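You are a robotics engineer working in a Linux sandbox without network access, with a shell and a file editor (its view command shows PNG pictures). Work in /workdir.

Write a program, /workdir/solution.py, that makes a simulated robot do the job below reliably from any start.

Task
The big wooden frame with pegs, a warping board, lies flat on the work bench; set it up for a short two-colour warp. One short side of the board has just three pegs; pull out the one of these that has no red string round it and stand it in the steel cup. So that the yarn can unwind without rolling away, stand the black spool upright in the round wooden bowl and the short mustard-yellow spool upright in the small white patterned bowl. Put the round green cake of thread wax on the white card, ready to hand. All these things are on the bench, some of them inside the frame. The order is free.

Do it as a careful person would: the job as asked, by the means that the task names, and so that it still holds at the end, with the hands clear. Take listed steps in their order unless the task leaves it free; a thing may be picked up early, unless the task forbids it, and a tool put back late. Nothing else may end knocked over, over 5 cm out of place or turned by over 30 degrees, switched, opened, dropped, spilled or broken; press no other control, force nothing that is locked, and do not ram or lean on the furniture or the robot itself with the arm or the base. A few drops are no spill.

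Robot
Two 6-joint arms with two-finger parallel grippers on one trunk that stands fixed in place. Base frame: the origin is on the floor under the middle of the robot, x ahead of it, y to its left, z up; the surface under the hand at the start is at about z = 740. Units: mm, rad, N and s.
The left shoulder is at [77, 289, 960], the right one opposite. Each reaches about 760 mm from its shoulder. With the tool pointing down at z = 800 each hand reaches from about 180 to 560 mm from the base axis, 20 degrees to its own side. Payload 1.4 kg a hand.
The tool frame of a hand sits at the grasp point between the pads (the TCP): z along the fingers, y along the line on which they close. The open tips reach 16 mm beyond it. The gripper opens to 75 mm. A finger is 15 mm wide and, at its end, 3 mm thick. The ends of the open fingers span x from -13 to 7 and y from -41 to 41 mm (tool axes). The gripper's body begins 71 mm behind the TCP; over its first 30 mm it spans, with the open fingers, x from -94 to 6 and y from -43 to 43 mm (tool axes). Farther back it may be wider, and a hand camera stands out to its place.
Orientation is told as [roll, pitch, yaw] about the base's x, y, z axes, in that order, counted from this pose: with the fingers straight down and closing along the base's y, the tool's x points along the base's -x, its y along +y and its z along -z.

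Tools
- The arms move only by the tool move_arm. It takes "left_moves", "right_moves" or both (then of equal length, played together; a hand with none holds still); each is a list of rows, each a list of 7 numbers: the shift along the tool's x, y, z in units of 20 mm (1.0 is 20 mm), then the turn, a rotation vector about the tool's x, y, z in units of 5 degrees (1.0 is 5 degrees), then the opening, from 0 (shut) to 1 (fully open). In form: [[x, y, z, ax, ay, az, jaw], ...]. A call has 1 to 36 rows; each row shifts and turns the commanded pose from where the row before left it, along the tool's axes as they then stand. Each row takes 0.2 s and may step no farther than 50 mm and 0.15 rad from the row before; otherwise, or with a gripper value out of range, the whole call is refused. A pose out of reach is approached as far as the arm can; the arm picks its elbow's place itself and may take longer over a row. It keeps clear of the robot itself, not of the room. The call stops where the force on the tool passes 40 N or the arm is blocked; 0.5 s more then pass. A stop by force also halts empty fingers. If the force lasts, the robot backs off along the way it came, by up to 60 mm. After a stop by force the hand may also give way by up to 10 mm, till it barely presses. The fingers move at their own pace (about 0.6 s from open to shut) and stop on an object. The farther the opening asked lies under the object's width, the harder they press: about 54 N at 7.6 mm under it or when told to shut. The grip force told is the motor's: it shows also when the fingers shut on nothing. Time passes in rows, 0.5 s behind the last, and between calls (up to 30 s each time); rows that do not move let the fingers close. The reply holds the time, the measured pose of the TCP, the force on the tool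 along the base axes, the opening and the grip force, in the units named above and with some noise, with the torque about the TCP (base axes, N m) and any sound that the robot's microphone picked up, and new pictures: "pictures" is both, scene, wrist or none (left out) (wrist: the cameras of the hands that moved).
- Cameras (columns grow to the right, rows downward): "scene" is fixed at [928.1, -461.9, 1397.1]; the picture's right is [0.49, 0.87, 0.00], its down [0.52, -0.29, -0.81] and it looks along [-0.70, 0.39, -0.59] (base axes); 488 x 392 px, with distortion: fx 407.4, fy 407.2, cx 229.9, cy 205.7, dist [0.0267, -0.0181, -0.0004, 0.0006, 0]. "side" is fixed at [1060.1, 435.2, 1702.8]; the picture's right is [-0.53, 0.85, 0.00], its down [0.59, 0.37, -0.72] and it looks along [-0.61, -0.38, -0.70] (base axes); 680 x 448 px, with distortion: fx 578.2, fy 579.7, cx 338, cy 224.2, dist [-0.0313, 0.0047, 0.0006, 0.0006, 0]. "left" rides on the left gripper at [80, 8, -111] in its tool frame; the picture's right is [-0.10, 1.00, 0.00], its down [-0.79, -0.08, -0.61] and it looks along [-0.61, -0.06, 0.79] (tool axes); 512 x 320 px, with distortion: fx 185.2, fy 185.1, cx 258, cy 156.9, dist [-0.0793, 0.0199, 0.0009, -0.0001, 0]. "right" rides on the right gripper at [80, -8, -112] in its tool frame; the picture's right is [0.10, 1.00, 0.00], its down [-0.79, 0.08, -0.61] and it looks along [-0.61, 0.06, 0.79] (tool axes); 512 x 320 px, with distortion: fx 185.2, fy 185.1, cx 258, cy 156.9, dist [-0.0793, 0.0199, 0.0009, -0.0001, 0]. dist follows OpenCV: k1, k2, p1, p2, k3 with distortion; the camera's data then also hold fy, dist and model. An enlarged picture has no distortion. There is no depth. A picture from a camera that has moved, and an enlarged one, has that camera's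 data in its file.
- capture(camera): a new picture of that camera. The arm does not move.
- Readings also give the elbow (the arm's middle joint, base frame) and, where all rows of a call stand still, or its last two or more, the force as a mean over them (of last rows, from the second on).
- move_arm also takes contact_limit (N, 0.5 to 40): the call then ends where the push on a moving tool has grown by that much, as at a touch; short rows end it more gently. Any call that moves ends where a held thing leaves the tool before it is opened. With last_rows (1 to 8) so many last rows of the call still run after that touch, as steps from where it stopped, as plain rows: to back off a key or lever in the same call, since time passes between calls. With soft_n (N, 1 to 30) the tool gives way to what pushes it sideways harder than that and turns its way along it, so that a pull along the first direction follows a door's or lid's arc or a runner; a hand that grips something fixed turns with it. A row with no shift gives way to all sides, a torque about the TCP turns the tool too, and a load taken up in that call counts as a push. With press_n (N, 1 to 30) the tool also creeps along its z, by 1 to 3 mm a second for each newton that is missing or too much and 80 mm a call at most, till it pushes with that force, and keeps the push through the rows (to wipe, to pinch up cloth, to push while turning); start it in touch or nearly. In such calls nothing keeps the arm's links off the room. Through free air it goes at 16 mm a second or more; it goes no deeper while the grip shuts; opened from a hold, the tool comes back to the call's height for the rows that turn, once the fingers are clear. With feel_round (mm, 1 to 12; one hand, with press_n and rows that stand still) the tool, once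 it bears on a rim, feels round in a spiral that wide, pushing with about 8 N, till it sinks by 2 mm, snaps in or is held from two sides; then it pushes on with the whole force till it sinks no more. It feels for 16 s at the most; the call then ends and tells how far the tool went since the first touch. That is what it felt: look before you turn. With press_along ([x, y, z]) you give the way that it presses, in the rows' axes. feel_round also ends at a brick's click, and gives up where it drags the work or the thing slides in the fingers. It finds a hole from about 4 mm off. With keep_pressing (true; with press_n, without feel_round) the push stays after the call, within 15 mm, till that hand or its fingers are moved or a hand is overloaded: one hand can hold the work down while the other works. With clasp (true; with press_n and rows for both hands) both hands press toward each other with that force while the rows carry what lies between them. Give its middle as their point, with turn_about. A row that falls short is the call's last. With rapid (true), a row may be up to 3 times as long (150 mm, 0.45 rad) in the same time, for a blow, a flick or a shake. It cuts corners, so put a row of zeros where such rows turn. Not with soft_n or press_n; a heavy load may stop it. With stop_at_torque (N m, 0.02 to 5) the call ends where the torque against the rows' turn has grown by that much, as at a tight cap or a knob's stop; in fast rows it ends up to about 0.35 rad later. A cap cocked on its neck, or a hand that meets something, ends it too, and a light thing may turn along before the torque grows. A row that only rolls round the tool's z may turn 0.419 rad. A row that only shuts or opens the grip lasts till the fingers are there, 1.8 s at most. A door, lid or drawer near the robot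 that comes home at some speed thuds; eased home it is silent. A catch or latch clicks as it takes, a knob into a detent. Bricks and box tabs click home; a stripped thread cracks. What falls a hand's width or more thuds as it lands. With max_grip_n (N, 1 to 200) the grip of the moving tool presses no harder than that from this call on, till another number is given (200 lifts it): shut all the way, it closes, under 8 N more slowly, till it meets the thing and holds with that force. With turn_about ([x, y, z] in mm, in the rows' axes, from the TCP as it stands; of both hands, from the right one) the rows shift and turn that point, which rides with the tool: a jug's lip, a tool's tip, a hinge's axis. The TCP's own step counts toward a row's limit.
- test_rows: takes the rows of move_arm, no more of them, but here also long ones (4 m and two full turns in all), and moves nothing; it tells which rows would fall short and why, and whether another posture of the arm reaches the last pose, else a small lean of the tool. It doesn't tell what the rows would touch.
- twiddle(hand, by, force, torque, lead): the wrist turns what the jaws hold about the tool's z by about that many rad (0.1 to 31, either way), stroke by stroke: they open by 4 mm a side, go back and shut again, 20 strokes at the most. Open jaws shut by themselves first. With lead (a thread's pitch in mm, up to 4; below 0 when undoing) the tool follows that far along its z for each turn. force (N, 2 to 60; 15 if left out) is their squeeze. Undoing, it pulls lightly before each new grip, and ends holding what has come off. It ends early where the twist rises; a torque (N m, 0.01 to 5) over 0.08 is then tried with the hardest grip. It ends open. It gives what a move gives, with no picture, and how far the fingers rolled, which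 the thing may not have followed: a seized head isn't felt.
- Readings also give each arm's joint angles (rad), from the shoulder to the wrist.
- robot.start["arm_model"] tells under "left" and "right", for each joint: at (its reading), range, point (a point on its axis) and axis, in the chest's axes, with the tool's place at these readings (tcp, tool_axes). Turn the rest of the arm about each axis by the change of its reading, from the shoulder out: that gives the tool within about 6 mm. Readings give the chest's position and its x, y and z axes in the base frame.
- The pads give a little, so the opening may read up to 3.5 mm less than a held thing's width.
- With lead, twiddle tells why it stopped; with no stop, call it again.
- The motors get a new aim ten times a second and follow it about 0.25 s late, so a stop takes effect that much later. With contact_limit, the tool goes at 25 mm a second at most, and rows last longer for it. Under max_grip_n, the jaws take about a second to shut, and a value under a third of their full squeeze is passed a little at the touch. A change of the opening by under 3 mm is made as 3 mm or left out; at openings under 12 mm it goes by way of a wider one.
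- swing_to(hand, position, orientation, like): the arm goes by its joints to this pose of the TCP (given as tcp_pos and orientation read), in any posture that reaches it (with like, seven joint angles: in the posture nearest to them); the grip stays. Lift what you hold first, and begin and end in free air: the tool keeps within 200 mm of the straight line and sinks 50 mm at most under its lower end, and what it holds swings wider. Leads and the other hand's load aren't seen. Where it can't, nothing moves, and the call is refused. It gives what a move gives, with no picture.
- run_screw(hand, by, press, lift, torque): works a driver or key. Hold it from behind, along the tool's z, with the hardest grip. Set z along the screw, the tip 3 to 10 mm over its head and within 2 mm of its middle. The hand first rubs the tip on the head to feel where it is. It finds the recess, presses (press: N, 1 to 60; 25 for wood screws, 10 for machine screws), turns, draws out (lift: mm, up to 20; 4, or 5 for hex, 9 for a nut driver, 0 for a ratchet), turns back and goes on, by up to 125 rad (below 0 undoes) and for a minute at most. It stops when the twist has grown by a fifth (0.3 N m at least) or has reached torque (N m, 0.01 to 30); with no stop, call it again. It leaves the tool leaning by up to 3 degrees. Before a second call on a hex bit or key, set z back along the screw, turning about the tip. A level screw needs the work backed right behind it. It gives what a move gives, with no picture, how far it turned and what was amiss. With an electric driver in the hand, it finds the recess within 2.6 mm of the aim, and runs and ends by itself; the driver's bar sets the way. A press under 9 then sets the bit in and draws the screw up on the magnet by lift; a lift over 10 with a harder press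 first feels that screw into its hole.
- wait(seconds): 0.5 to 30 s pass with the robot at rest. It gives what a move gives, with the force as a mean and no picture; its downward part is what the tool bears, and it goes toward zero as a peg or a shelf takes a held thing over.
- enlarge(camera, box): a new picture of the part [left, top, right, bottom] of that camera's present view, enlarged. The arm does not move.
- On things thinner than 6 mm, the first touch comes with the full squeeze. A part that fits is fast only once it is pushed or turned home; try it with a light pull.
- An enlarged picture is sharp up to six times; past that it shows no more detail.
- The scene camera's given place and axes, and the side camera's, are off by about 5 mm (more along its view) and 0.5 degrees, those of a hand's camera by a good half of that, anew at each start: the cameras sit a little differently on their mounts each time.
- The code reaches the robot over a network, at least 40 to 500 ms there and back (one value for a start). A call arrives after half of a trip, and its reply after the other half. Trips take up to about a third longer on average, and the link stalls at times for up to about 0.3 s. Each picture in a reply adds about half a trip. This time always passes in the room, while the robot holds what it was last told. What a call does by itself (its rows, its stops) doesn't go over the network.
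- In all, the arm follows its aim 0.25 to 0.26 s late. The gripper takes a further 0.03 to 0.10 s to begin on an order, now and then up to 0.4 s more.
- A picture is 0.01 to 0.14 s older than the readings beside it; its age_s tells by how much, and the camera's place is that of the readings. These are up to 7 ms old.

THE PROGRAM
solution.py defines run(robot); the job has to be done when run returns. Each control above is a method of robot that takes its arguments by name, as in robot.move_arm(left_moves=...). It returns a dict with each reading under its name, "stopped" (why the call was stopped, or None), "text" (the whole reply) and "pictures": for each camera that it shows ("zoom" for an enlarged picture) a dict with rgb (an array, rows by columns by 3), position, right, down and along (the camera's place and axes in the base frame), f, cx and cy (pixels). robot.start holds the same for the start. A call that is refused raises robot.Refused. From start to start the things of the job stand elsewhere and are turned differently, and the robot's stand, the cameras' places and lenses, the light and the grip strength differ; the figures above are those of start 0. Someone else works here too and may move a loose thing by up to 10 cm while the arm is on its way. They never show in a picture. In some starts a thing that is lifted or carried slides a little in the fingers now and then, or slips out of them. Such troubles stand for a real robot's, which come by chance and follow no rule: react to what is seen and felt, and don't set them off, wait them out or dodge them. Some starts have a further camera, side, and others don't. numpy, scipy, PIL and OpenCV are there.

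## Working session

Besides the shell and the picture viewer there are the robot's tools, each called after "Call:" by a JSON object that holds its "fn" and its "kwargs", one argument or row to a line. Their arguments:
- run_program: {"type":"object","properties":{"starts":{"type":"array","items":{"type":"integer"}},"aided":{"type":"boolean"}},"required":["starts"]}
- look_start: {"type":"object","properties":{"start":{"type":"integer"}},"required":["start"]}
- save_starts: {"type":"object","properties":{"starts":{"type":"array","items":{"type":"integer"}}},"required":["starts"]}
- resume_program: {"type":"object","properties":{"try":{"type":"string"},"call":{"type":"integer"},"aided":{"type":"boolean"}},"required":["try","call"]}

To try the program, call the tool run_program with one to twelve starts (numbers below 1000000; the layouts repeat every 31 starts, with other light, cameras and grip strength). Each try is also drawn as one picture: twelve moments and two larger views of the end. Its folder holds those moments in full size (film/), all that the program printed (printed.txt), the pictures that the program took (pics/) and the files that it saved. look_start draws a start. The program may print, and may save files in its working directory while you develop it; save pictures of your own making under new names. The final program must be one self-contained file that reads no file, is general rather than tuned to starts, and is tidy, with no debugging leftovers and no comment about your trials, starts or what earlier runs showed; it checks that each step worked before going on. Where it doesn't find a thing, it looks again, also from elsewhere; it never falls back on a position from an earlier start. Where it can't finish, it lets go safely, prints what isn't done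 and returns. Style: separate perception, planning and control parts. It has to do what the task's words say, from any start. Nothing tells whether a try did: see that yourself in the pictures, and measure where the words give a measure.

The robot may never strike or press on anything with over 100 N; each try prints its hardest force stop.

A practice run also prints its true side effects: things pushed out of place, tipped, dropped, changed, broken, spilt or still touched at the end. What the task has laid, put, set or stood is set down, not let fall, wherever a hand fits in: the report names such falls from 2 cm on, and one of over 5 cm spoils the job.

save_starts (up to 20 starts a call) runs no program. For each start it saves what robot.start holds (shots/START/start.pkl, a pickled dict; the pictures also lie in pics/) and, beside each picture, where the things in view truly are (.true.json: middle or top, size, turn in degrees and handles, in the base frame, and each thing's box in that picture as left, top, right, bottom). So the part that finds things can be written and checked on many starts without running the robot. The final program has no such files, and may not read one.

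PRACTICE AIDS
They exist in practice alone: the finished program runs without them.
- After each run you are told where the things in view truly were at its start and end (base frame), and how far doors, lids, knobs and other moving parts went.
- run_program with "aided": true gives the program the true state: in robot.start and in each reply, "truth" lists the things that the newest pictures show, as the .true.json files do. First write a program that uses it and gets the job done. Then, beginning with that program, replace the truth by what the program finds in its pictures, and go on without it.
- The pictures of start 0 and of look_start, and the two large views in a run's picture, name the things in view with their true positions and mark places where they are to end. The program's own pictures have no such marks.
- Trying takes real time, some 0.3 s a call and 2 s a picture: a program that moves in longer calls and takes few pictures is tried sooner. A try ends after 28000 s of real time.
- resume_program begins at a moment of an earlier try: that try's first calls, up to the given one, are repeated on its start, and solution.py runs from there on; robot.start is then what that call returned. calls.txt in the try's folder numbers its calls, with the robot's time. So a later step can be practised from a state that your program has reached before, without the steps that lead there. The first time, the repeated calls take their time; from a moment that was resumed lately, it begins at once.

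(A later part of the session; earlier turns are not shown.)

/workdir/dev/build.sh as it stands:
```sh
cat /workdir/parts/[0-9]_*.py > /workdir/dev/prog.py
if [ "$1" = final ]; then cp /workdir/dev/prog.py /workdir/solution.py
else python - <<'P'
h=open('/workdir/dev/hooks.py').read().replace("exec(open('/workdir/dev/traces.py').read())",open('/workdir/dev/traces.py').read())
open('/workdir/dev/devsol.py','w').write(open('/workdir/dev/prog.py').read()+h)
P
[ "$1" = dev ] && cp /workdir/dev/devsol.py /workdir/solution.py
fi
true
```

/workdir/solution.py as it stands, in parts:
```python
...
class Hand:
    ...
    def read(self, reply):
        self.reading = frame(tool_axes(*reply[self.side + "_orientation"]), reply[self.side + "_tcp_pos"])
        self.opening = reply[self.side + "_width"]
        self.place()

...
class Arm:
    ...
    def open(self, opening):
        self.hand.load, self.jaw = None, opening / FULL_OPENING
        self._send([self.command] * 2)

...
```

Call:
{"fn": "run_program", "kwargs": {
  "starts": [2007,5,0,23],
  "aided": true
}}

```text
start 2007: the program ran to its end; ended at 226 s after 161 calls; force stops 0; side effects: none; picture: runs/034_start2007/film.png
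truly, at the start (base frame, mm): idle peg middle [380.0, -194.0, 863.0], turned -90.0 degrees; steel cup top [360.0, 50.0, 744.0], turned -90.0 degrees; yarn spool middle [370.0, 210.0, 797.0], turned -90.0 degrees; wooden bowl top [500.0, 140.0, 747.0], turned -90.0 degrees; yarn spool middle [230.0, -347.0, 779.0], turned 41.0 degrees; patterned bowl top [397.0, -425.0, 744.0], turned 171.0 degrees; wax cake middle [420.0, -50.0, 748.0], turned -90.0 degrees; warp card middle [510.0, 20.0, 740.0], turned -86.0 degrees; steel cup middle [360.0, 50.0, 798.0], turned -90.0 degrees; patterned bowl middle [397.0, -425.0, 768.0], turned 171.0 degrees; wooden bowl middle [500.0, 140.0, 770.0], turned -90.0 degrees; warping board middle [515.0, 245.0, 776.0], turned -90.0 degrees; old warp slip middle [515.0, -125.0, 740.0], its own corners [[483.0, -59.0, 740.0], [472.0, -185.0, 740.0], [547.0, -192.0, 740.0], [558.0, -65.0, 740.0]], 100% lying open; end peg middle [587.0, -195.0, 866.0], turned -90.0 degrees; zero key middle [562.0, -551.0, 775.0], slid to -0.0 (shut 0.0, open 4.0); spare peg middle [565.0, 243.0, 753.0], turned -90.0 degrees
truly, at the end (base frame, mm): idle peg middle [365.0, 52.0, 832.0], turned -58.0 degrees; steel cup top [360.0, 50.0, 744.0], turned -90.0 degrees; yarn spool middle [503.0, 137.0, 803.0], turned -98.0 degrees; wooden bowl top [500.0, 140.0, 747.0], turned -90.0 degrees; yarn spool middle [394.0, -425.0, 782.0], turned -27.0 degrees; patterned bowl top [397.0, -425.0, 744.0], turned 171.0 degrees; wax cake middle [511.0, 22.0, 749.0], turned -97.0 degrees; warp card middle [509.0, 20.0, 740.0], turned -86.0 degrees; patterned bowl middle [397.0, -425.0, 768.0], turned 171.0 degrees; idle peg middle [312.0, 693.0, 840.0], turned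 -90.0 degrees; start ring middle [478.0, 387.0, 743.0], turned -90.0 degrees; idle peg middle [381.0, 693.0, 841.0], turned -90.0 degrees; warping board middle [515.0, 245.0, 776.0], turned -90.0 degrees; tool drawer middle [386.0, -268.0, 626.0], slid to 0.0 (shut 0.0, open 300.0); spare peg middle [565.0, 303.0, 753.0], turned -90.0 degrees; warp yarn middle [581.0, 391.0, 749.0]
truly, parts that move: zero key slides from 0 (shut) to 4 (open) mm: -0 at the start, -0 to -0 on the way, -0 at the end; shuttle drawer slides from 0 (shut) to 300 (open) mm: 0 at the start, 0 to 0 on the way, 0 at the end; tool drawer slides from 0 (shut) to 300 (open) mm: 0 at the start, 0 to 0 on the way, 0 at the end; count key slides from 0 (shut) to 4 (open) mm: -0 at the start, -0 to -0 on the way, -0 at the end
LAY ('mustard spool',)
undone [] cpu 35 calls 161 wax [2. 2.] t0 bla [ 3. -3.] t0 mus [-3.  0.] t0 peg [5. 2.] t0

start 5: the program ran to its end; ended at 256 s after 184 calls; force stops 0; side effects: none; picture: runs/034_start5/film.png
truly, at the start (base frame, mm): idle peg middle [380.0, -144.0, 863.0], turned -90.0 degrees; steel cup top [360.0, 100.0, 744.0], turned -90.0 degrees; yarn spool middle [370.0, 260.0, 797.0], turned -90.0 degrees; wooden bowl top [500.0, 190.0, 747.0], turned -90.0 degrees; yarn spool middle [230.0, -265.0, 779.0], turned 131.0 degrees; patterned bowl top [380.0, -332.0, 744.0], turned -79.0 degrees; wax cake middle [420.0, 0.0, 748.0], turned -90.0 degrees; warp card middle [510.0, 70.0, 740.0], turned -86.0 degrees; steel cup middle [360.0, 100.0, 798.0], turned -90.0 degrees; patterned bowl middle [380.0, -332.0, 768.0], turned -79.0 degrees; wooden bowl middle [500.0, 190.0, 770.0], turned -90.0 degrees; warping board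 middle [515.0, 295.0, 776.0], turned -90.0 degrees; zero key middle [562.0, -501.0, 775.0], slid to -0.0 (shut 0.0, open 4.0); old warp slip middle [515.0, -75.0, 740.0], its own corners [[483.0, -9.0, 740.0], [472.0, -135.0, 740.0], [547.0, -142.0, 740.0], [558.0, -15.0, 740.0]], 100% lying open; end counter middle [550.0, -520.0, 757.0], turned -90.0 degrees; count key middle [562.0, -535.0, 775.0], slid to -0.0 (shut 0.0, open 4.0)
truly, at the end (base frame, mm): idle peg middle [363.0, 98.0, 832.0], turned -67.0 degrees; steel cup top [360.0, 100.0, 744.0], turned -90.0 degrees; yarn spool middle [503.0, 186.0, 803.0], turned -98.0 degrees; wooden bowl top [500.0, 190.0, 747.0], turned -90.0 degrees; yarn spool middle [380.0, -331.0, 782.0], turned 78.0 degrees; patterned bowl top [380.0, -332.0, 744.0], turned -79.0 degrees; wax cake middle [511.0, 68.0, 749.0], turned -121.0 degrees; warp card middle [511.0, 69.0, 740.0], turned -86.0 degrees; patterned bowl middle [380.0, -332.0, 768.0], turned -79.0 degrees; start ring middle [478.0, 437.0, 743.0], turned -90.0 degrees; warping board middle [515.0, 295.0, 776.0], turned -90.0 degrees; steel cup middle [360.0, 100.0, 798.0], turned -90.0 degrees; idle peg middle [312.0, 743.0, 840.0], turned -90.0 degrees; zero key middle [562.0, -501.0, 775.0], slid to -0.0 (shut 0.0, open 4.0); end counter middle [550.0, -520.0, 757.0], turned -90.0 degrees; count key middle [562.0, -535.0, 775.0], slid to -0.0 (shut 0.0, open 4.0)
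truly, parts that move: zero key slides from 0 (shut) to 4 (open) mm: -0 at the start, -0 to -0 on the way, -0 at the end; count key slides from 0 (shut) to 4 (open) mm: -0 at the start, -0 to -0 on the way, -0 at the end; tool drawer slides from 0 (shut) to 300 (open) mm: 0 at the start, 0 to 0 on the way, 0 at the end
LAY ('mustard spool',)
undone [] cpu 36 calls 184 wax [ 0. -1.] t0 bla [ 3. -4.] t0 mus [0. 1.] t0 peg [ 3. -2.] t0

start 0: the program ran to its end; ended at 327 s after 233 calls; force stops 0; side effects: none; picture: runs/034_start0/film.png
truly, at the start (base frame, mm): idle peg middle [380.0, -144.0, 863.0], turned -90.0 degrees; steel cup top [360.0, 100.0, 744.0], turned -90.0 degrees; yarn spool middle [370.0, 260.0, 797.0], turned -90.0 degrees; wooden bowl top [500.0, 190.0, 747.0], turned -90.0 degrees; yarn spool middle [252.0, -371.0, 779.0], turned 102.0 degrees; patterned bowl top [389.0, -298.0, 744.0], turned 145.0 degrees; wax cake middle [420.0, 0.0, 748.0], turned -90.0 degrees; warp card middle [510.0, 70.0, 740.0], turned -86.0 degrees; steel cup middle [360.0, 100.0, 798.0], turned -90.0 degrees; wooden bowl middle [500.0, 190.0, 770.0], turned -90.0 degrees; patterned bowl middle [389.0, -298.0, 768.0], turned 145.0 degrees; warping board middle [515.0, 295.0, 776.0], turned -90.0 degrees; old warp slip middle [515.0, -75.0, 740.0], its own corners [[483.0, -9.0, 740.0], [472.0, -135.0, 740.0], [547.0, -142.0, 740.0], [558.0, -15.0, 740.0]], 100% lying open; zero key middle [562.0, -501.0, 775.0], slid to -0.0 (shut 0.0, open 4.0); end counter middle [550.0, -520.0, 757.0], turned -90.0 degrees; count key middle [562.0, -535.0, 775.0], slid to -0.0 (shut 0.0, open 4.0)
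truly, at the end (base frame, mm): idle peg middle [365.0, 98.0, 832.0], turned -75.0 degrees; steel cup top [360.0, 100.0, 744.0], turned -90.0 degrees; yarn spool middle [502.0, 187.0, 803.0], turned -98.0 degrees; wooden bowl top [500.0, 190.0, 747.0], turned -90.0 degrees; yarn spool middle [393.0, -300.0, 782.0], turned -150.0 degrees; patterned bowl top [391.0, -298.0, 744.0], turned 145.0 degrees; wax cake middle [511.0, 69.0, 749.0], turned -120.0 degrees; warp card middle [511.0, 71.0, 740.0], turned -86.0 degrees; patterned bowl middle [391.0, -298.0, 768.0], turned 145.0 degrees; start ring middle [478.0, 437.0, 743.0], turned -90.0 degrees; warping board middle [515.0, 295.0, 776.0], turned -90.0 degrees; idle peg middle [312.0, 743.0, 840.0], turned -90.0 degrees; steel cup middle [360.0, 100.0, 798.0], turned -90.0 degrees; zero key middle [562.0, -501.0, 775.0], slid to -0.0 (shut 0.0, open 4.0); spare peg middle [565.0, 353.0, 753.0], turned -90.0 degrees; wooden bowl middle [500.0, 190.0, 770.0], turned -90.0 degrees
truly, parts that move: zero key slides from 0 (shut) to 4 (open) mm: -0 at the start, -0 to -0 on the way, -0 at the end; count key slides from 0 (shut) to 4 (open) mm: -0 at the start, -0 to -0 on the way, -0 at the end; tool drawer slides from 0 (shut) to 300 (open) mm: 0 at the start, 0 to 0 on the way, 0 at the end
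LAY ('mustard spool',)
undone [] cpu 45 calls 233 wax [ 0. -2.] t0 bla [ 2. -3.] t0 mus [ 2. -2.] t0 peg [ 5. -2.] t0

start 23: the program ran to its end; ended at 232 s after 175 calls; force stops 0; side effects: none; picture: runs/034_start23/film.png
truly, at the start (base frame, mm): idle peg middle [380.0, -194.0, 863.0], turned -90.0 degrees; steel cup top [360.0, 50.0, 744.0], turned -90.0 degrees; yarn spool middle [370.0, 210.0, 797.0], turned -90.0 degrees; wooden bowl top [500.0, 140.0, 747.0], turned -90.0 degrees; yarn spool middle [230.0, -347.0, 779.0], turned 41.0 degrees; patterned bowl top [397.0, -425.0, 744.0], turned 171.0 degrees; wax cake middle [420.0, -50.0, 748.0], turned -90.0 degrees; warp card middle [510.0, 20.0, 740.0], turned -86.0 degrees; steel cup middle [360.0, 50.0, 798.0], turned -90.0 degrees; wooden bowl middle [500.0, 140.0, 770.0], turned -90.0 degrees; end peg middle [587.0, -195.0, 866.0], turned -90.0 degrees; patterned bowl middle [397.0, -425.0, 768.0], turned 171.0 degrees; warping board middle [515.0, 245.0, 776.0], turned -90.0 degrees; old warp slip middle [515.0, -125.0, 740.0], its own corners [[483.0, -59.0, 740.0], [472.0, -185.0, 740.0], [547.0, -192.0, 740.0], [558.0, -65.0, 740.0]], 100% lying open; pencil middle [550.0, -215.0, 744.0], turned -2.0 degrees; spare peg middle [565.0, 243.0, 753.0], turned -90.0 degrees
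truly, at the end (base frame, mm): idle peg middle [361.0, 51.0, 832.0], turned -60.0 degrees; steel cup top [360.0, 50.0, 744.0], turned -90.0 degrees; yarn spool middle [501.0, 136.0, 803.0], turned -97.0 degrees; wooden bowl top [500.0, 140.0, 747.0], turned -90.0 degrees; yarn spool middle [397.0, -425.0, 782.0], turned 125.0 degrees; patterned bowl top [397.0, -425.0, 744.0], turned 171.0 degrees; wax cake middle [511.0, 16.0, 749.0], turned -38.0 degrees; warp card middle [509.0, 20.0, 740.0], turned -86.0 degrees; patterned bowl middle [397.0, -425.0, 768.0], turned 171.0 degrees; idle peg middle [312.0, 693.0, 840.0], turned -90.0 degrees; start ring middle [478.0, 387.0, 743.0], turned -90.0 degrees; idle peg middle [381.0, 693.0, 841.0], turned -90.0 degrees; warping board middle [515.0, 245.0, 776.0], turned -90.0 degrees; shuttle drawer middle [386.0, 407.0, 626.0], slid to 0.0 (shut 0.0, open 300.0); spare peg middle [565.0, 303.0, 753.0], turned -90.0 degrees; warp yarn middle [581.0, 391.0, 749.0]
truly, parts that move: tool drawer slides from 0 (shut) to 300 (open) mm: 0 at the start, 0 to 0 on the way, 0 at the end; zero key slides from 0 (shut) to 4 (open) mm: -0 at the start, -0 to -0 on the way, -0 at the end; shuttle drawer slides from 0 (shut) to 300 (open) mm: 0 at the start, 0 to 0 on the way, 0 at the end; count key slides from 0 (shut) to 4 (open) mm: -0 at the start, -0 to -0 on the way, -0 at the end
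LAY ()
Setback: the mustard spool is not where it was.
undone [] cpu 38 calls 175 wax [ 2. -4.] t0 bla [ 1. -4.] t0 mus [0. 0.] t0 peg [1. 1.] t0
```

```bash
cd /workdir && sh dev/build.sh final && cp solution.py dev/final_v3.py && awk 'length>120' parts/*.py | head; wc -l solution.py; grep -n "NOSIDE\|LAY\b\|DROP\|open(\|pickle\|truth" solution.py | head; python -c "import ast;ast.parse(open('solution.py').read())"
```

```text
1828 solution.py
1523:    def open(self, opening):
1623:            arm.open(FULL_OPENING)
1744:        arm.open(opening_for(thing))
1797:        arm.open(GRIPS[thing.name].release)
```

```bash
cd /workdir && sed -n 1,420p solution.py
```

```text
"""Set up a warping board: idle peg into the cup, spools into their bowls, wax onto the card.

Perception fits shape models to the pictures; the wooden frame serves as the landmark that tells
where each camera, and so each hand, truly is.  Planning picks an arm, a grasp and a way that are
in reach and clear of everything known.  Control moves in short legs, looks after each one and
checks every step.  Units are mm, rad and N; poses are 4x4 matrices in the base frame.
"""
import contextlib
import itertools
from collections import namedtuple

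import cv2
import numpy as np
from scipy.spatial import ConvexHull
from scipy.spatial.transform import Rotation

BENCH_Z = 740.0
UP = np.array([0.0, 0.0, 1.0])
FLAT = 1 - UP
SIDES = ("left", "right")
FULL_OPENING = 75.0


# ======================================================================================
# Geometry
# ======================================================================================

def length(v):
    return np.linalg.norm(v, axis=-1)


def unit(v):
    return v / np.maximum(length(v), 1e-9)[..., None]


def dot(a, b):
    return np.sum(a * b, axis=-1)


def spin(vector):
    return Rotation.from_rotvec(vector).as_matrix()


def frame(rotation=np.eye(3), origin=(0, 0, 0)):
    pose = np.eye(4)
    pose[:3, :3], pose[:3, 3] = rotation, origin
    return pose


def inverse(pose):
    return frame(pose[:3, :3].T, -pose[:3, :3].T @ pose[:3, 3])


def to_world(pose, points):
    """Points given in the pose's axes, in the base frame; a stack of poses gives a stack of results."""
    origin = pose[:3, 3] if pose.ndim == 2 else pose[..., None, :3, 3]
    return np.asarray(points) @ np.swapaxes(pose[..., :3, :3], -1, -2) + origin


def to_local(pose, points):
    return (np.asarray(points) - pose[:3, 3]) @ pose[:3, :3]


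def shifted(pose, shift):
    return frame(pose[:3, :3], pose[:3, 3] + shift)


def twisted(pose, twist, pivot=None):
    """The pose turned by twist[:3] about the pivot (its own origin by default), shifted by twist[3:].

    Stacks of poses or of twists give a stack.
    """
    pivot = pose[..., :3, 3] if pivot is None else pivot
    move = np.zeros(twist.shape[:-1] + (4, 4)) + np.eye(4)
    move[..., :3, :3] = spin(twist[..., :3].reshape(-1, 3)).reshape(twist.shape[:-1] + (3, 3))
    move[..., :3, 3] = pivot - dot(move[..., :3, :3], pivot[..., None, :]) + twist[..., 3:]
    return move @ pose


def twist_between(start, end):
    turn = Rotation.from_matrix(end[:3, :3] @ start[:3, :3].T).as_rotvec()
    return np.concatenate([turn, end[:3, 3] - start[:3, 3]])


def between(start, end, shares):
    """The poses at these shares of the straight way from start to end."""
    return twisted(start, np.outer(shares, twist_between(start, end)))


def sampled(way, count):
    """That many poses on each leg of the way."""
    return np.vstack([between(a, b, np.linspace(0, 1, count)) for a, b in zip(way, way[1:])])


def tool_axes(roll, pitch, yaw):
    return Rotation.from_euler("xyz", [roll, pitch, yaw]).as_matrix() @ np.diag([-1.0, 1.0, -1.0])


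def angle_from_up(direction):
    return np.arccos(np.clip(direction[2], -1, 1))


def grid(*axes):
    return np.stack(np.meshgrid(*axes, indexing="ij"), -1).reshape(-1, len(axes)).astype(float)


def ring(radius, height, count=24):
    angles = np.arange(count) * 2 * np.pi / count
    return np.column_stack([radius * np.cos(angles), radius * np.sin(angles), np.full(count, height)])


def slack(turn, shift, axes=np.eye(3)):
    """Standard deviations of a pose about and along these axes, as the factor of a covariance."""
    return np.kron(np.eye(2), axes) * np.concatenate([np.broadcast_to(turn, 3), np.broadcast_to(shift, 3)])


def across(direction):
    """Two unit vectors square to the direction(s) and to each other."""
    first = unit(np.cross(direction, [0.31, 0.95, 0.04]))
    return first, np.cross(direction, first)


def box_distance(beyond):
    """Signed distance from a box, given how far the point lies beyond it along each axis."""
    return length(np.maximum(beyond, 0)) + np.minimum(beyond.max(-1), 0)


def distance_from_boxes(boxes, points):
    """Signed distance of the points from the nearest of the boxes, each given by two opposite corners."""
    return np.min([box_distance(np.maximum(low - points, points - high)) for low, high in boxes], axis=0)


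# ======================================================================================
# Models of the things and of the robot
# ======================================================================================

# Mean and spread of (log R/G, log B/G, log G), counted from the colour of the bench top.
COLOURS = {
    "bench": ((0, 0, -0.1), (0.06, 0.09, 0.40)),
    "beech": ((0.27, -0.25, -0.40), (0.07, 0.17, 0.50)),
    "hole": ((0.08, 0.10, -1.70), (0.25, 0.30, 0.50)),
    "mustard": ((0.10, -0.67, -0.90), (0.10, 0.16, 0.75)),
    "black": ((-0.15, 0.34, -2.10), (0.13, 0.15, 0.50)),
    "green": ((-0.43, -0.18, -0.25), (0.09, 0.13, 0.50)),
    "white": ((-0.17, 0.31, -0.30), (0.08, 0.06, 0.90)),
    "paper": ((-0.19, 0.30, 0.40), (0.05, 0.06, 0.35)),
    "walnut": ((0.24, -0.14, -1.50), (0.07, 0.45, 0.50)),
    "steel": ((-0.04, -0.02, -0.65), (0.06, 0.09, 0.35)),
    "gloom": ((-0.14, 0.28, -2.05), (0.25, 0.20, 0.45)),
}

Outline = namedtuple("Outline", "colour points tangents outward")


def silhouette(colour, vertices, eye, count=64):
    """Evenly spaced points on the outline of a convex solid as it is seen from the eye."""
    middle = vertices.mean(0)
    sight = unit(middle - eye)
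    rays = vertices - eye
    flat = rays @ np.column_stack(across(sight)) / np.maximum(rays @ sight, 5)[:, None]
    order = cv2.convexHull((1000 * flat).astype(np.float32), returnPoints=False).ravel()
    order = np.append(order, order[0])
    run = np.append(0, np.cumsum(length(np.diff(flat[order], axis=0))))
    at = (np.arange(count) + 0.5) * run[-1] / count
    piece = np.searchsorted(run, at) - 1
    start, end = vertices[order[piece]], vertices[order[piece + 1]]
    points = start + (end - start) * ((at - run[piece]) / np.diff(run)[piece])[:, None]
    return Outline(colour, points, unit(end - start), unit(points - middle))


class Shape:
    """A convex solid with its origin under its middle; a vessel also has a floor and a mouth."""

    def __init__(self, colour, layers, floor=None, mouth_colour=None):
        self.colour, self.floor, self.mouth_colour = colour, floor, mouth_colour
        self.vertices = layers.reshape(-1, 3)
        self.height = self.vertices[:, 2].max()
        self.radius = length(self.vertices[:, :2]).max()
        self.tall = self.height > 2 * self.radius
        self.mouth = layers[-1] * [0.945, 0.945, 1]
        self.pieces = [layers[:, ::3].reshape(-1, 3)] if len(layers) > 1 else []
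        if floor:
            self.pieces = [np.roll(layers, -i, axis=1)[:, :4:3].reshape(-1, 3) for i in range(0, 36, 3)]


def turned(*profile):
    """The rings of a solid of revolution, from (radius, height) pairs."""
    return np.array([ring(radius, height, 36) for radius, height in profile])


SHAPES = {
    "peg": Shape("beech", turned((7.4, 0), (7.4, 174), (6.2, 176))),
    "cup": Shape("steel", turned((30, 0), (32.3, 5), (35, 115)), floor=4, mouth_colour="gloom"),
    "black spool": Shape("black", turned((15.5, 0), (20.3, 6), (22.2, 18), (22.2, 96), (20.4, 106), (13, 113))),
    "mustard spool": Shape("mustard", turned((18, 0), (22.8, 5), (24.4, 15), (23.3, 60), (21.6, 70), (11, 77))),
    "wooden bowl": Shape("walnut", turned((29, 0), (45.6, 16), (54.8, 36), (59.6, 59)), floor=7),
    "white bowl": Shape("white", turned((24, 0), (37.5, 10), (45, 28), (50, 56)), floor=4),
    "wax": Shape("green", turned((16, 0), (18.6, 2), (18.5, 13), (14.5, 16))),
    "card": Shape("paper", grid([-38, 38], [-63.5, 63.5], [0.3])[None]),
}
SHAPES["fixed peg"] = SHAPES["peg"]
TUBE_RADIUS = 11  # A spool's core tube sticks out of its top by 3 mm and is flush with its bottom.

GOALS = {"wax": "card", "black spool": "wooden bowl", "mustard spool": "white bowl", "peg": "cup"}

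STANDING = slack(0, [1, 1, 0])
LYING = slack([0, 0, 0.02], [1, 1, 0])
LEANING = slack([0.015, 0.015, 0], [1, 1, 0.5])
IN_HOLE = slack(0, [0, 0, 0.1])

# A pose in which a thing may be set down, the height of the rim around it, and how the thing may move there.
Seat = namedtuple("Seat", "pose rim freedom")


def lying_pose(shape):
    """The pose in which the shape lies along the x axis with its middle over the origin."""
    return frame(spin([0, np.pi / 2, 0]), [-shape.height / 2, 0, shape.radius])


class Body:
    """A thing of known shape at an estimated pose, with the ways in which its support lets it move."""

    def __init__(self, name, pose, freedom=STANDING):
        self.name, self.pose, self.freedom, self.shape = name, pose, freedom, SHAPES[name]

    @property
    def foot(self):
        return self.pose[:3, 3]

    @property
    def axis(self):
        return self.pose[:3, 2]

    @property
    def middle(self):
        return self.foot + self.axis * self.shape.height / 2

    pivot = middle

    @property
    def upright(self):
        """Whether it stands rather than lies."""
        return self.axis[2] > 0.7

    @property
    def floor(self):
        """The middle of the face on which something stands that is put in or on the thing."""
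        return self.foot + self.axis * (self.shape.floor or self.shape.height)

    @property
    def seat(self):
        rim = self.foot[2] + self.shape.height - self.floor[2]
        return Seat(frame(origin=self.floor), rim, LEANING if self.shape.floor else STANDING)

    def end_for_end(self):
        """The same lying thing, turned the other way round."""
        return Body(self.name, twisted(self.pose, np.append(np.pi * UP, 0 * UP), self.middle), self.freedom)

    def pieces(self):
        return [to_world(self.pose, piece) for piece in self.shape.pieces]

    def outlines(self, eye):
        found = [silhouette(self.shape.colour, to_world(self.pose, self.shape.vertices), eye)]
        mouth = to_world(self.pose, self.shape.mouth)
        if self.shape.mouth_colour and unit(eye - mouth[0]) @ self.axis > 0.15:
            found.append(silhouette(self.shape.mouth_colour, mouth, eye))
        return found

    def spheres(self):
        """Spheres (x, y, z, radius) in the thing's own axes that fill it."""
        height, radius = self.shape.height, self.shape.radius
        if not self.shape.tall:
            return np.column_stack([ring(radius - height / 2, height / 2, 6), np.full(6, height / 2)])
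        return grid([0], [0], np.linspace(radius, height - radius, int(height / radius / 1.5) + 1), [radius])

    def distance(self, points):
        """Signed distance of the points from the thing, taken as a cylinder or, if a vessel, as a tube."""
        local = to_local(self.pose, points)
        half = self.shape.height / 2
        outside = length(local[..., :2]) - self.shape.radius
        if self.shape.floor:
            outside = np.maximum(outside, -4 - outside)
        return box_distance(np.stack([outside, np.abs(local[..., 2] - half) - half], -1))


# The frame, in its own axes: the origin is the first hole on top of the three-peg side, x runs
# along that side and y toward the other short side.  A rail is given by two opposite corners.
RAILS = np.array([
    [[-86, -20.2, -40], [494, 21, 0]],
    [[-86, 860, -40], [494, 901.5, 0]],
    [[-53.4, -42, -39.7], [-13.2, 923, 2]],
    [[430.6, -42, -38.7], [470.8, 923, 2]],
])
PEG_HOLES = grid(69.0 * np.arange(7), [0.4], [0])
OTHER_HOLES = grid([-33.3], 56.4 + 173.6 * np.arange(3), [2])
HOLE_RADIUS, HOLE_DEPTH = 7.3, 31.5
FRAME_AT_REST = frame(spin([-0.0240, -0.0107, 0]), [0, 0, BENCH_Z + 65.3])


class Board:
    """The wooden frame: four rails with holes."""

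    name = "frame"

    def __init__(self, pose):
        self.pose = pose

    @property
    def pivot(self):
        return self.pose[:3, 3]

    def pieces(self):
        for low, high in RAILS:
            step = np.where(high - low > 100, (high - low) / 16, 0)
            for i in range(16):
                yield to_world(self.pose, grid(*zip(low + i * step, high - (15 - i) * step)))

    def outlines(self, eye):
        eye, axes = to_local(self.pose, eye), np.eye(3)
        parts = {"beech": [], "hole": []}
        for low, high in RAILS:
            along = int(np.argmax(high - low))
            sideways, middle, half = axes[1 - along], (low + high) / 2, (high - low) / 2
            for out, up in itertools.product((sideways, -sideways), (UP, -UP)):
                corner = middle + (out + up) * (half - 0.4)
                if ((eye - corner) @ out > 0) != ((eye - corner) @ up > 0):
                    points = corner + np.outer(np.arange(80 - half[along], half[along] - 80, 9), axes[along])
                    parts["beech"].append(np.broadcast_arrays(points, axes[along], out + up))
        spokes = ring(1, 0, 10)
        for hole in np.vstack([PEG_HOLES, OTHER_HOLES]):
            if unit(eye - hole)[2] > 0.3:
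                parts["hole"].append((hole + HOLE_RADIUS * spokes - 0.5 * UP, np.cross(UP, spokes), spokes))
        merged = {colour: np.concatenate(found, axis=1) @ self.pose[:3, :3].T
                  for colour, found in parts.items() if found}
        return [Outline(colour, points + self.pivot, *rest) for colour, (points, *rest) in merged.items()]

    def probes(self, eye):
        """Points that should look like the rails (weight 1) and points just beside them (weight -1)."""
        points = []
        for low, high in RAILS:
            along = np.eye(3)[np.argmax(high - low)]
            middles = (low + high) / 2 + np.outer(np.linspace(-0.38, 0.38, 24), along * (high - low))
            beside = unit(np.cross(along, middles - to_local(self.pose, eye)))
            half_width = 20 * np.abs(beside).sum(axis=1, keepdims=True)
            points.append(np.stack([middles + k * half_width * beside for k in (-1.5, -0.6, 0.6, 1.5)], 1))
        points = np.vstack(points).reshape(-1, 3)
        return to_world(self.pose, points), np.tile([-1, 1, 1, -1], len(points) // 4)

    def peg_pose(self, hole):
        return self.pose @ frame(origin=PEG_HOLES[hole] - HOLE_DEPTH * UP)

    def distance(self, points):
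        return distance_from_boxes(RAILS, to_local(self.pose, points))


def finger_vertices(opening, sign):
    """Corners of one wedge-shaped finger in the tool's axes."""
    tip = grid([-13, 7], sign * (opening / 2 + np.array([0, 3.5])), [16])
    root = grid([-94, 7], sign * (opening / 2 + np.array([0, 27])), [-71])
    return np.vstack([tip, root])


def finger_spheres(opening):
    """Spheres (x, y, z, radius) in the tool's axes that fill the fingers."""
    wedge = [(14, (-10, 4), 2), (2, (-14, 3), 3.5), (-14, (-24, -10, 2), 5.5),
             (-40, (-48, -24, -2), 9), (-66, (-84, -58, -32, -6), 13.5)]
    return np.array([(x, sign * (opening / 2 + radius), z, radius)
                     for z, xs, radius in wedge for x in xs for sign in (-1, 1)])


PALM_BOX = grid([-94, 6], [-64, 64], [-68, -135])
HAND_SPHERES = np.vstack([
    grid([-80, -44, -8], [-32, 0, 32], [-87], [16]),
    grid([-44], [0], [-115, -150, -190], [32]), [(-100, 0, -166, 42), (-44, 0, -240, 48)],
    grid([0, 20, 40, 60], [0], [-122], [10]), [(86, 0, -119, 24)],
])
OPEN_HAND_SPHERES = np.vstack([HAND_SPHERES, finger_spheres(FULL_OPENING)])
HAND_BOX = np.array([[-110, -65, -16], [95, 65, 300]])  # Round the TCP of a hand that points down.
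TRUNK_AND_SHOULDERS = np.array([
    [[-200, -400, 0], [130, 400, 855]],
    [[0, -330, 0], [85, -270, 1005]],
    [[0, 270, 0], [85, 330, 1005]],
])
SELF_CLEARANCE = 35  # The robot does not let a hand come nearer to the rest of it.

Posture = namedtuple("Posture", "angles points twists")


class Linkage:
    """An arm's kinematics: a turning base, three parallel joints and a wrist with two joints."""

    ELBOW_RANGE = (0.55, 2.92)
    SOFTNESS = np.array([1, 1, 1, 2, 8, 8])

    def __init__(self, start, side):
        model = start["arm_model"][side]
        chest = frame(np.transpose(start["chest axes"]), start["chest position"])
        moving = np.diff(model["range"])[:, 0] > 0
        points = to_world(chest, np.array(model["point"])[moving])
        axes = unit(np.array(model["axis"])[moving] @ chest[:3, :3].T)
        tool = chest @ frame(Rotation.from_matrix(np.transpose(model["tool_axes"])).as_matrix(), model["tcp"])
        wrist = points[5] + axes[5] * ((points[4] - points[5]) @ axes[5])
        self.wrist = to_local(tool, wrist)
        self.base = points[0] * FLAT + points[1] * UP
        self.links = length(np.diff([self.base, *points[1:4], wrist], axis=0))
        own = self.posture(tool)
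        signs = np.sign(dot(own.twists[:, :3], axes))
        travel = np.array(model["range"])[moving]
        travel[2] = self.ELBOW_RANGE
        travel -= np.array(model["at"])[moving, None]
        self.limits = np.sort(own.angles[:, None] + signs[:, None] * travel, axis=1)

    def posture(self, poses):
        """The joints' angles and places, and the twist that each gives the tool, at a pose or a stack of them."""
        offset, upper, fore, last = self.links
        pointing, wrist = poses[..., :3, 2], poses[..., :3, :3] @ self.wrist + poses[..., :3, 3]
        radial = unit((wrist - self.base) * FLAT)
        normal = np.cross(UP, radial)
        link = unit(pointing - normal * dot(pointing, normal)[..., None])
        swivel = np.cross(link, normal)
```

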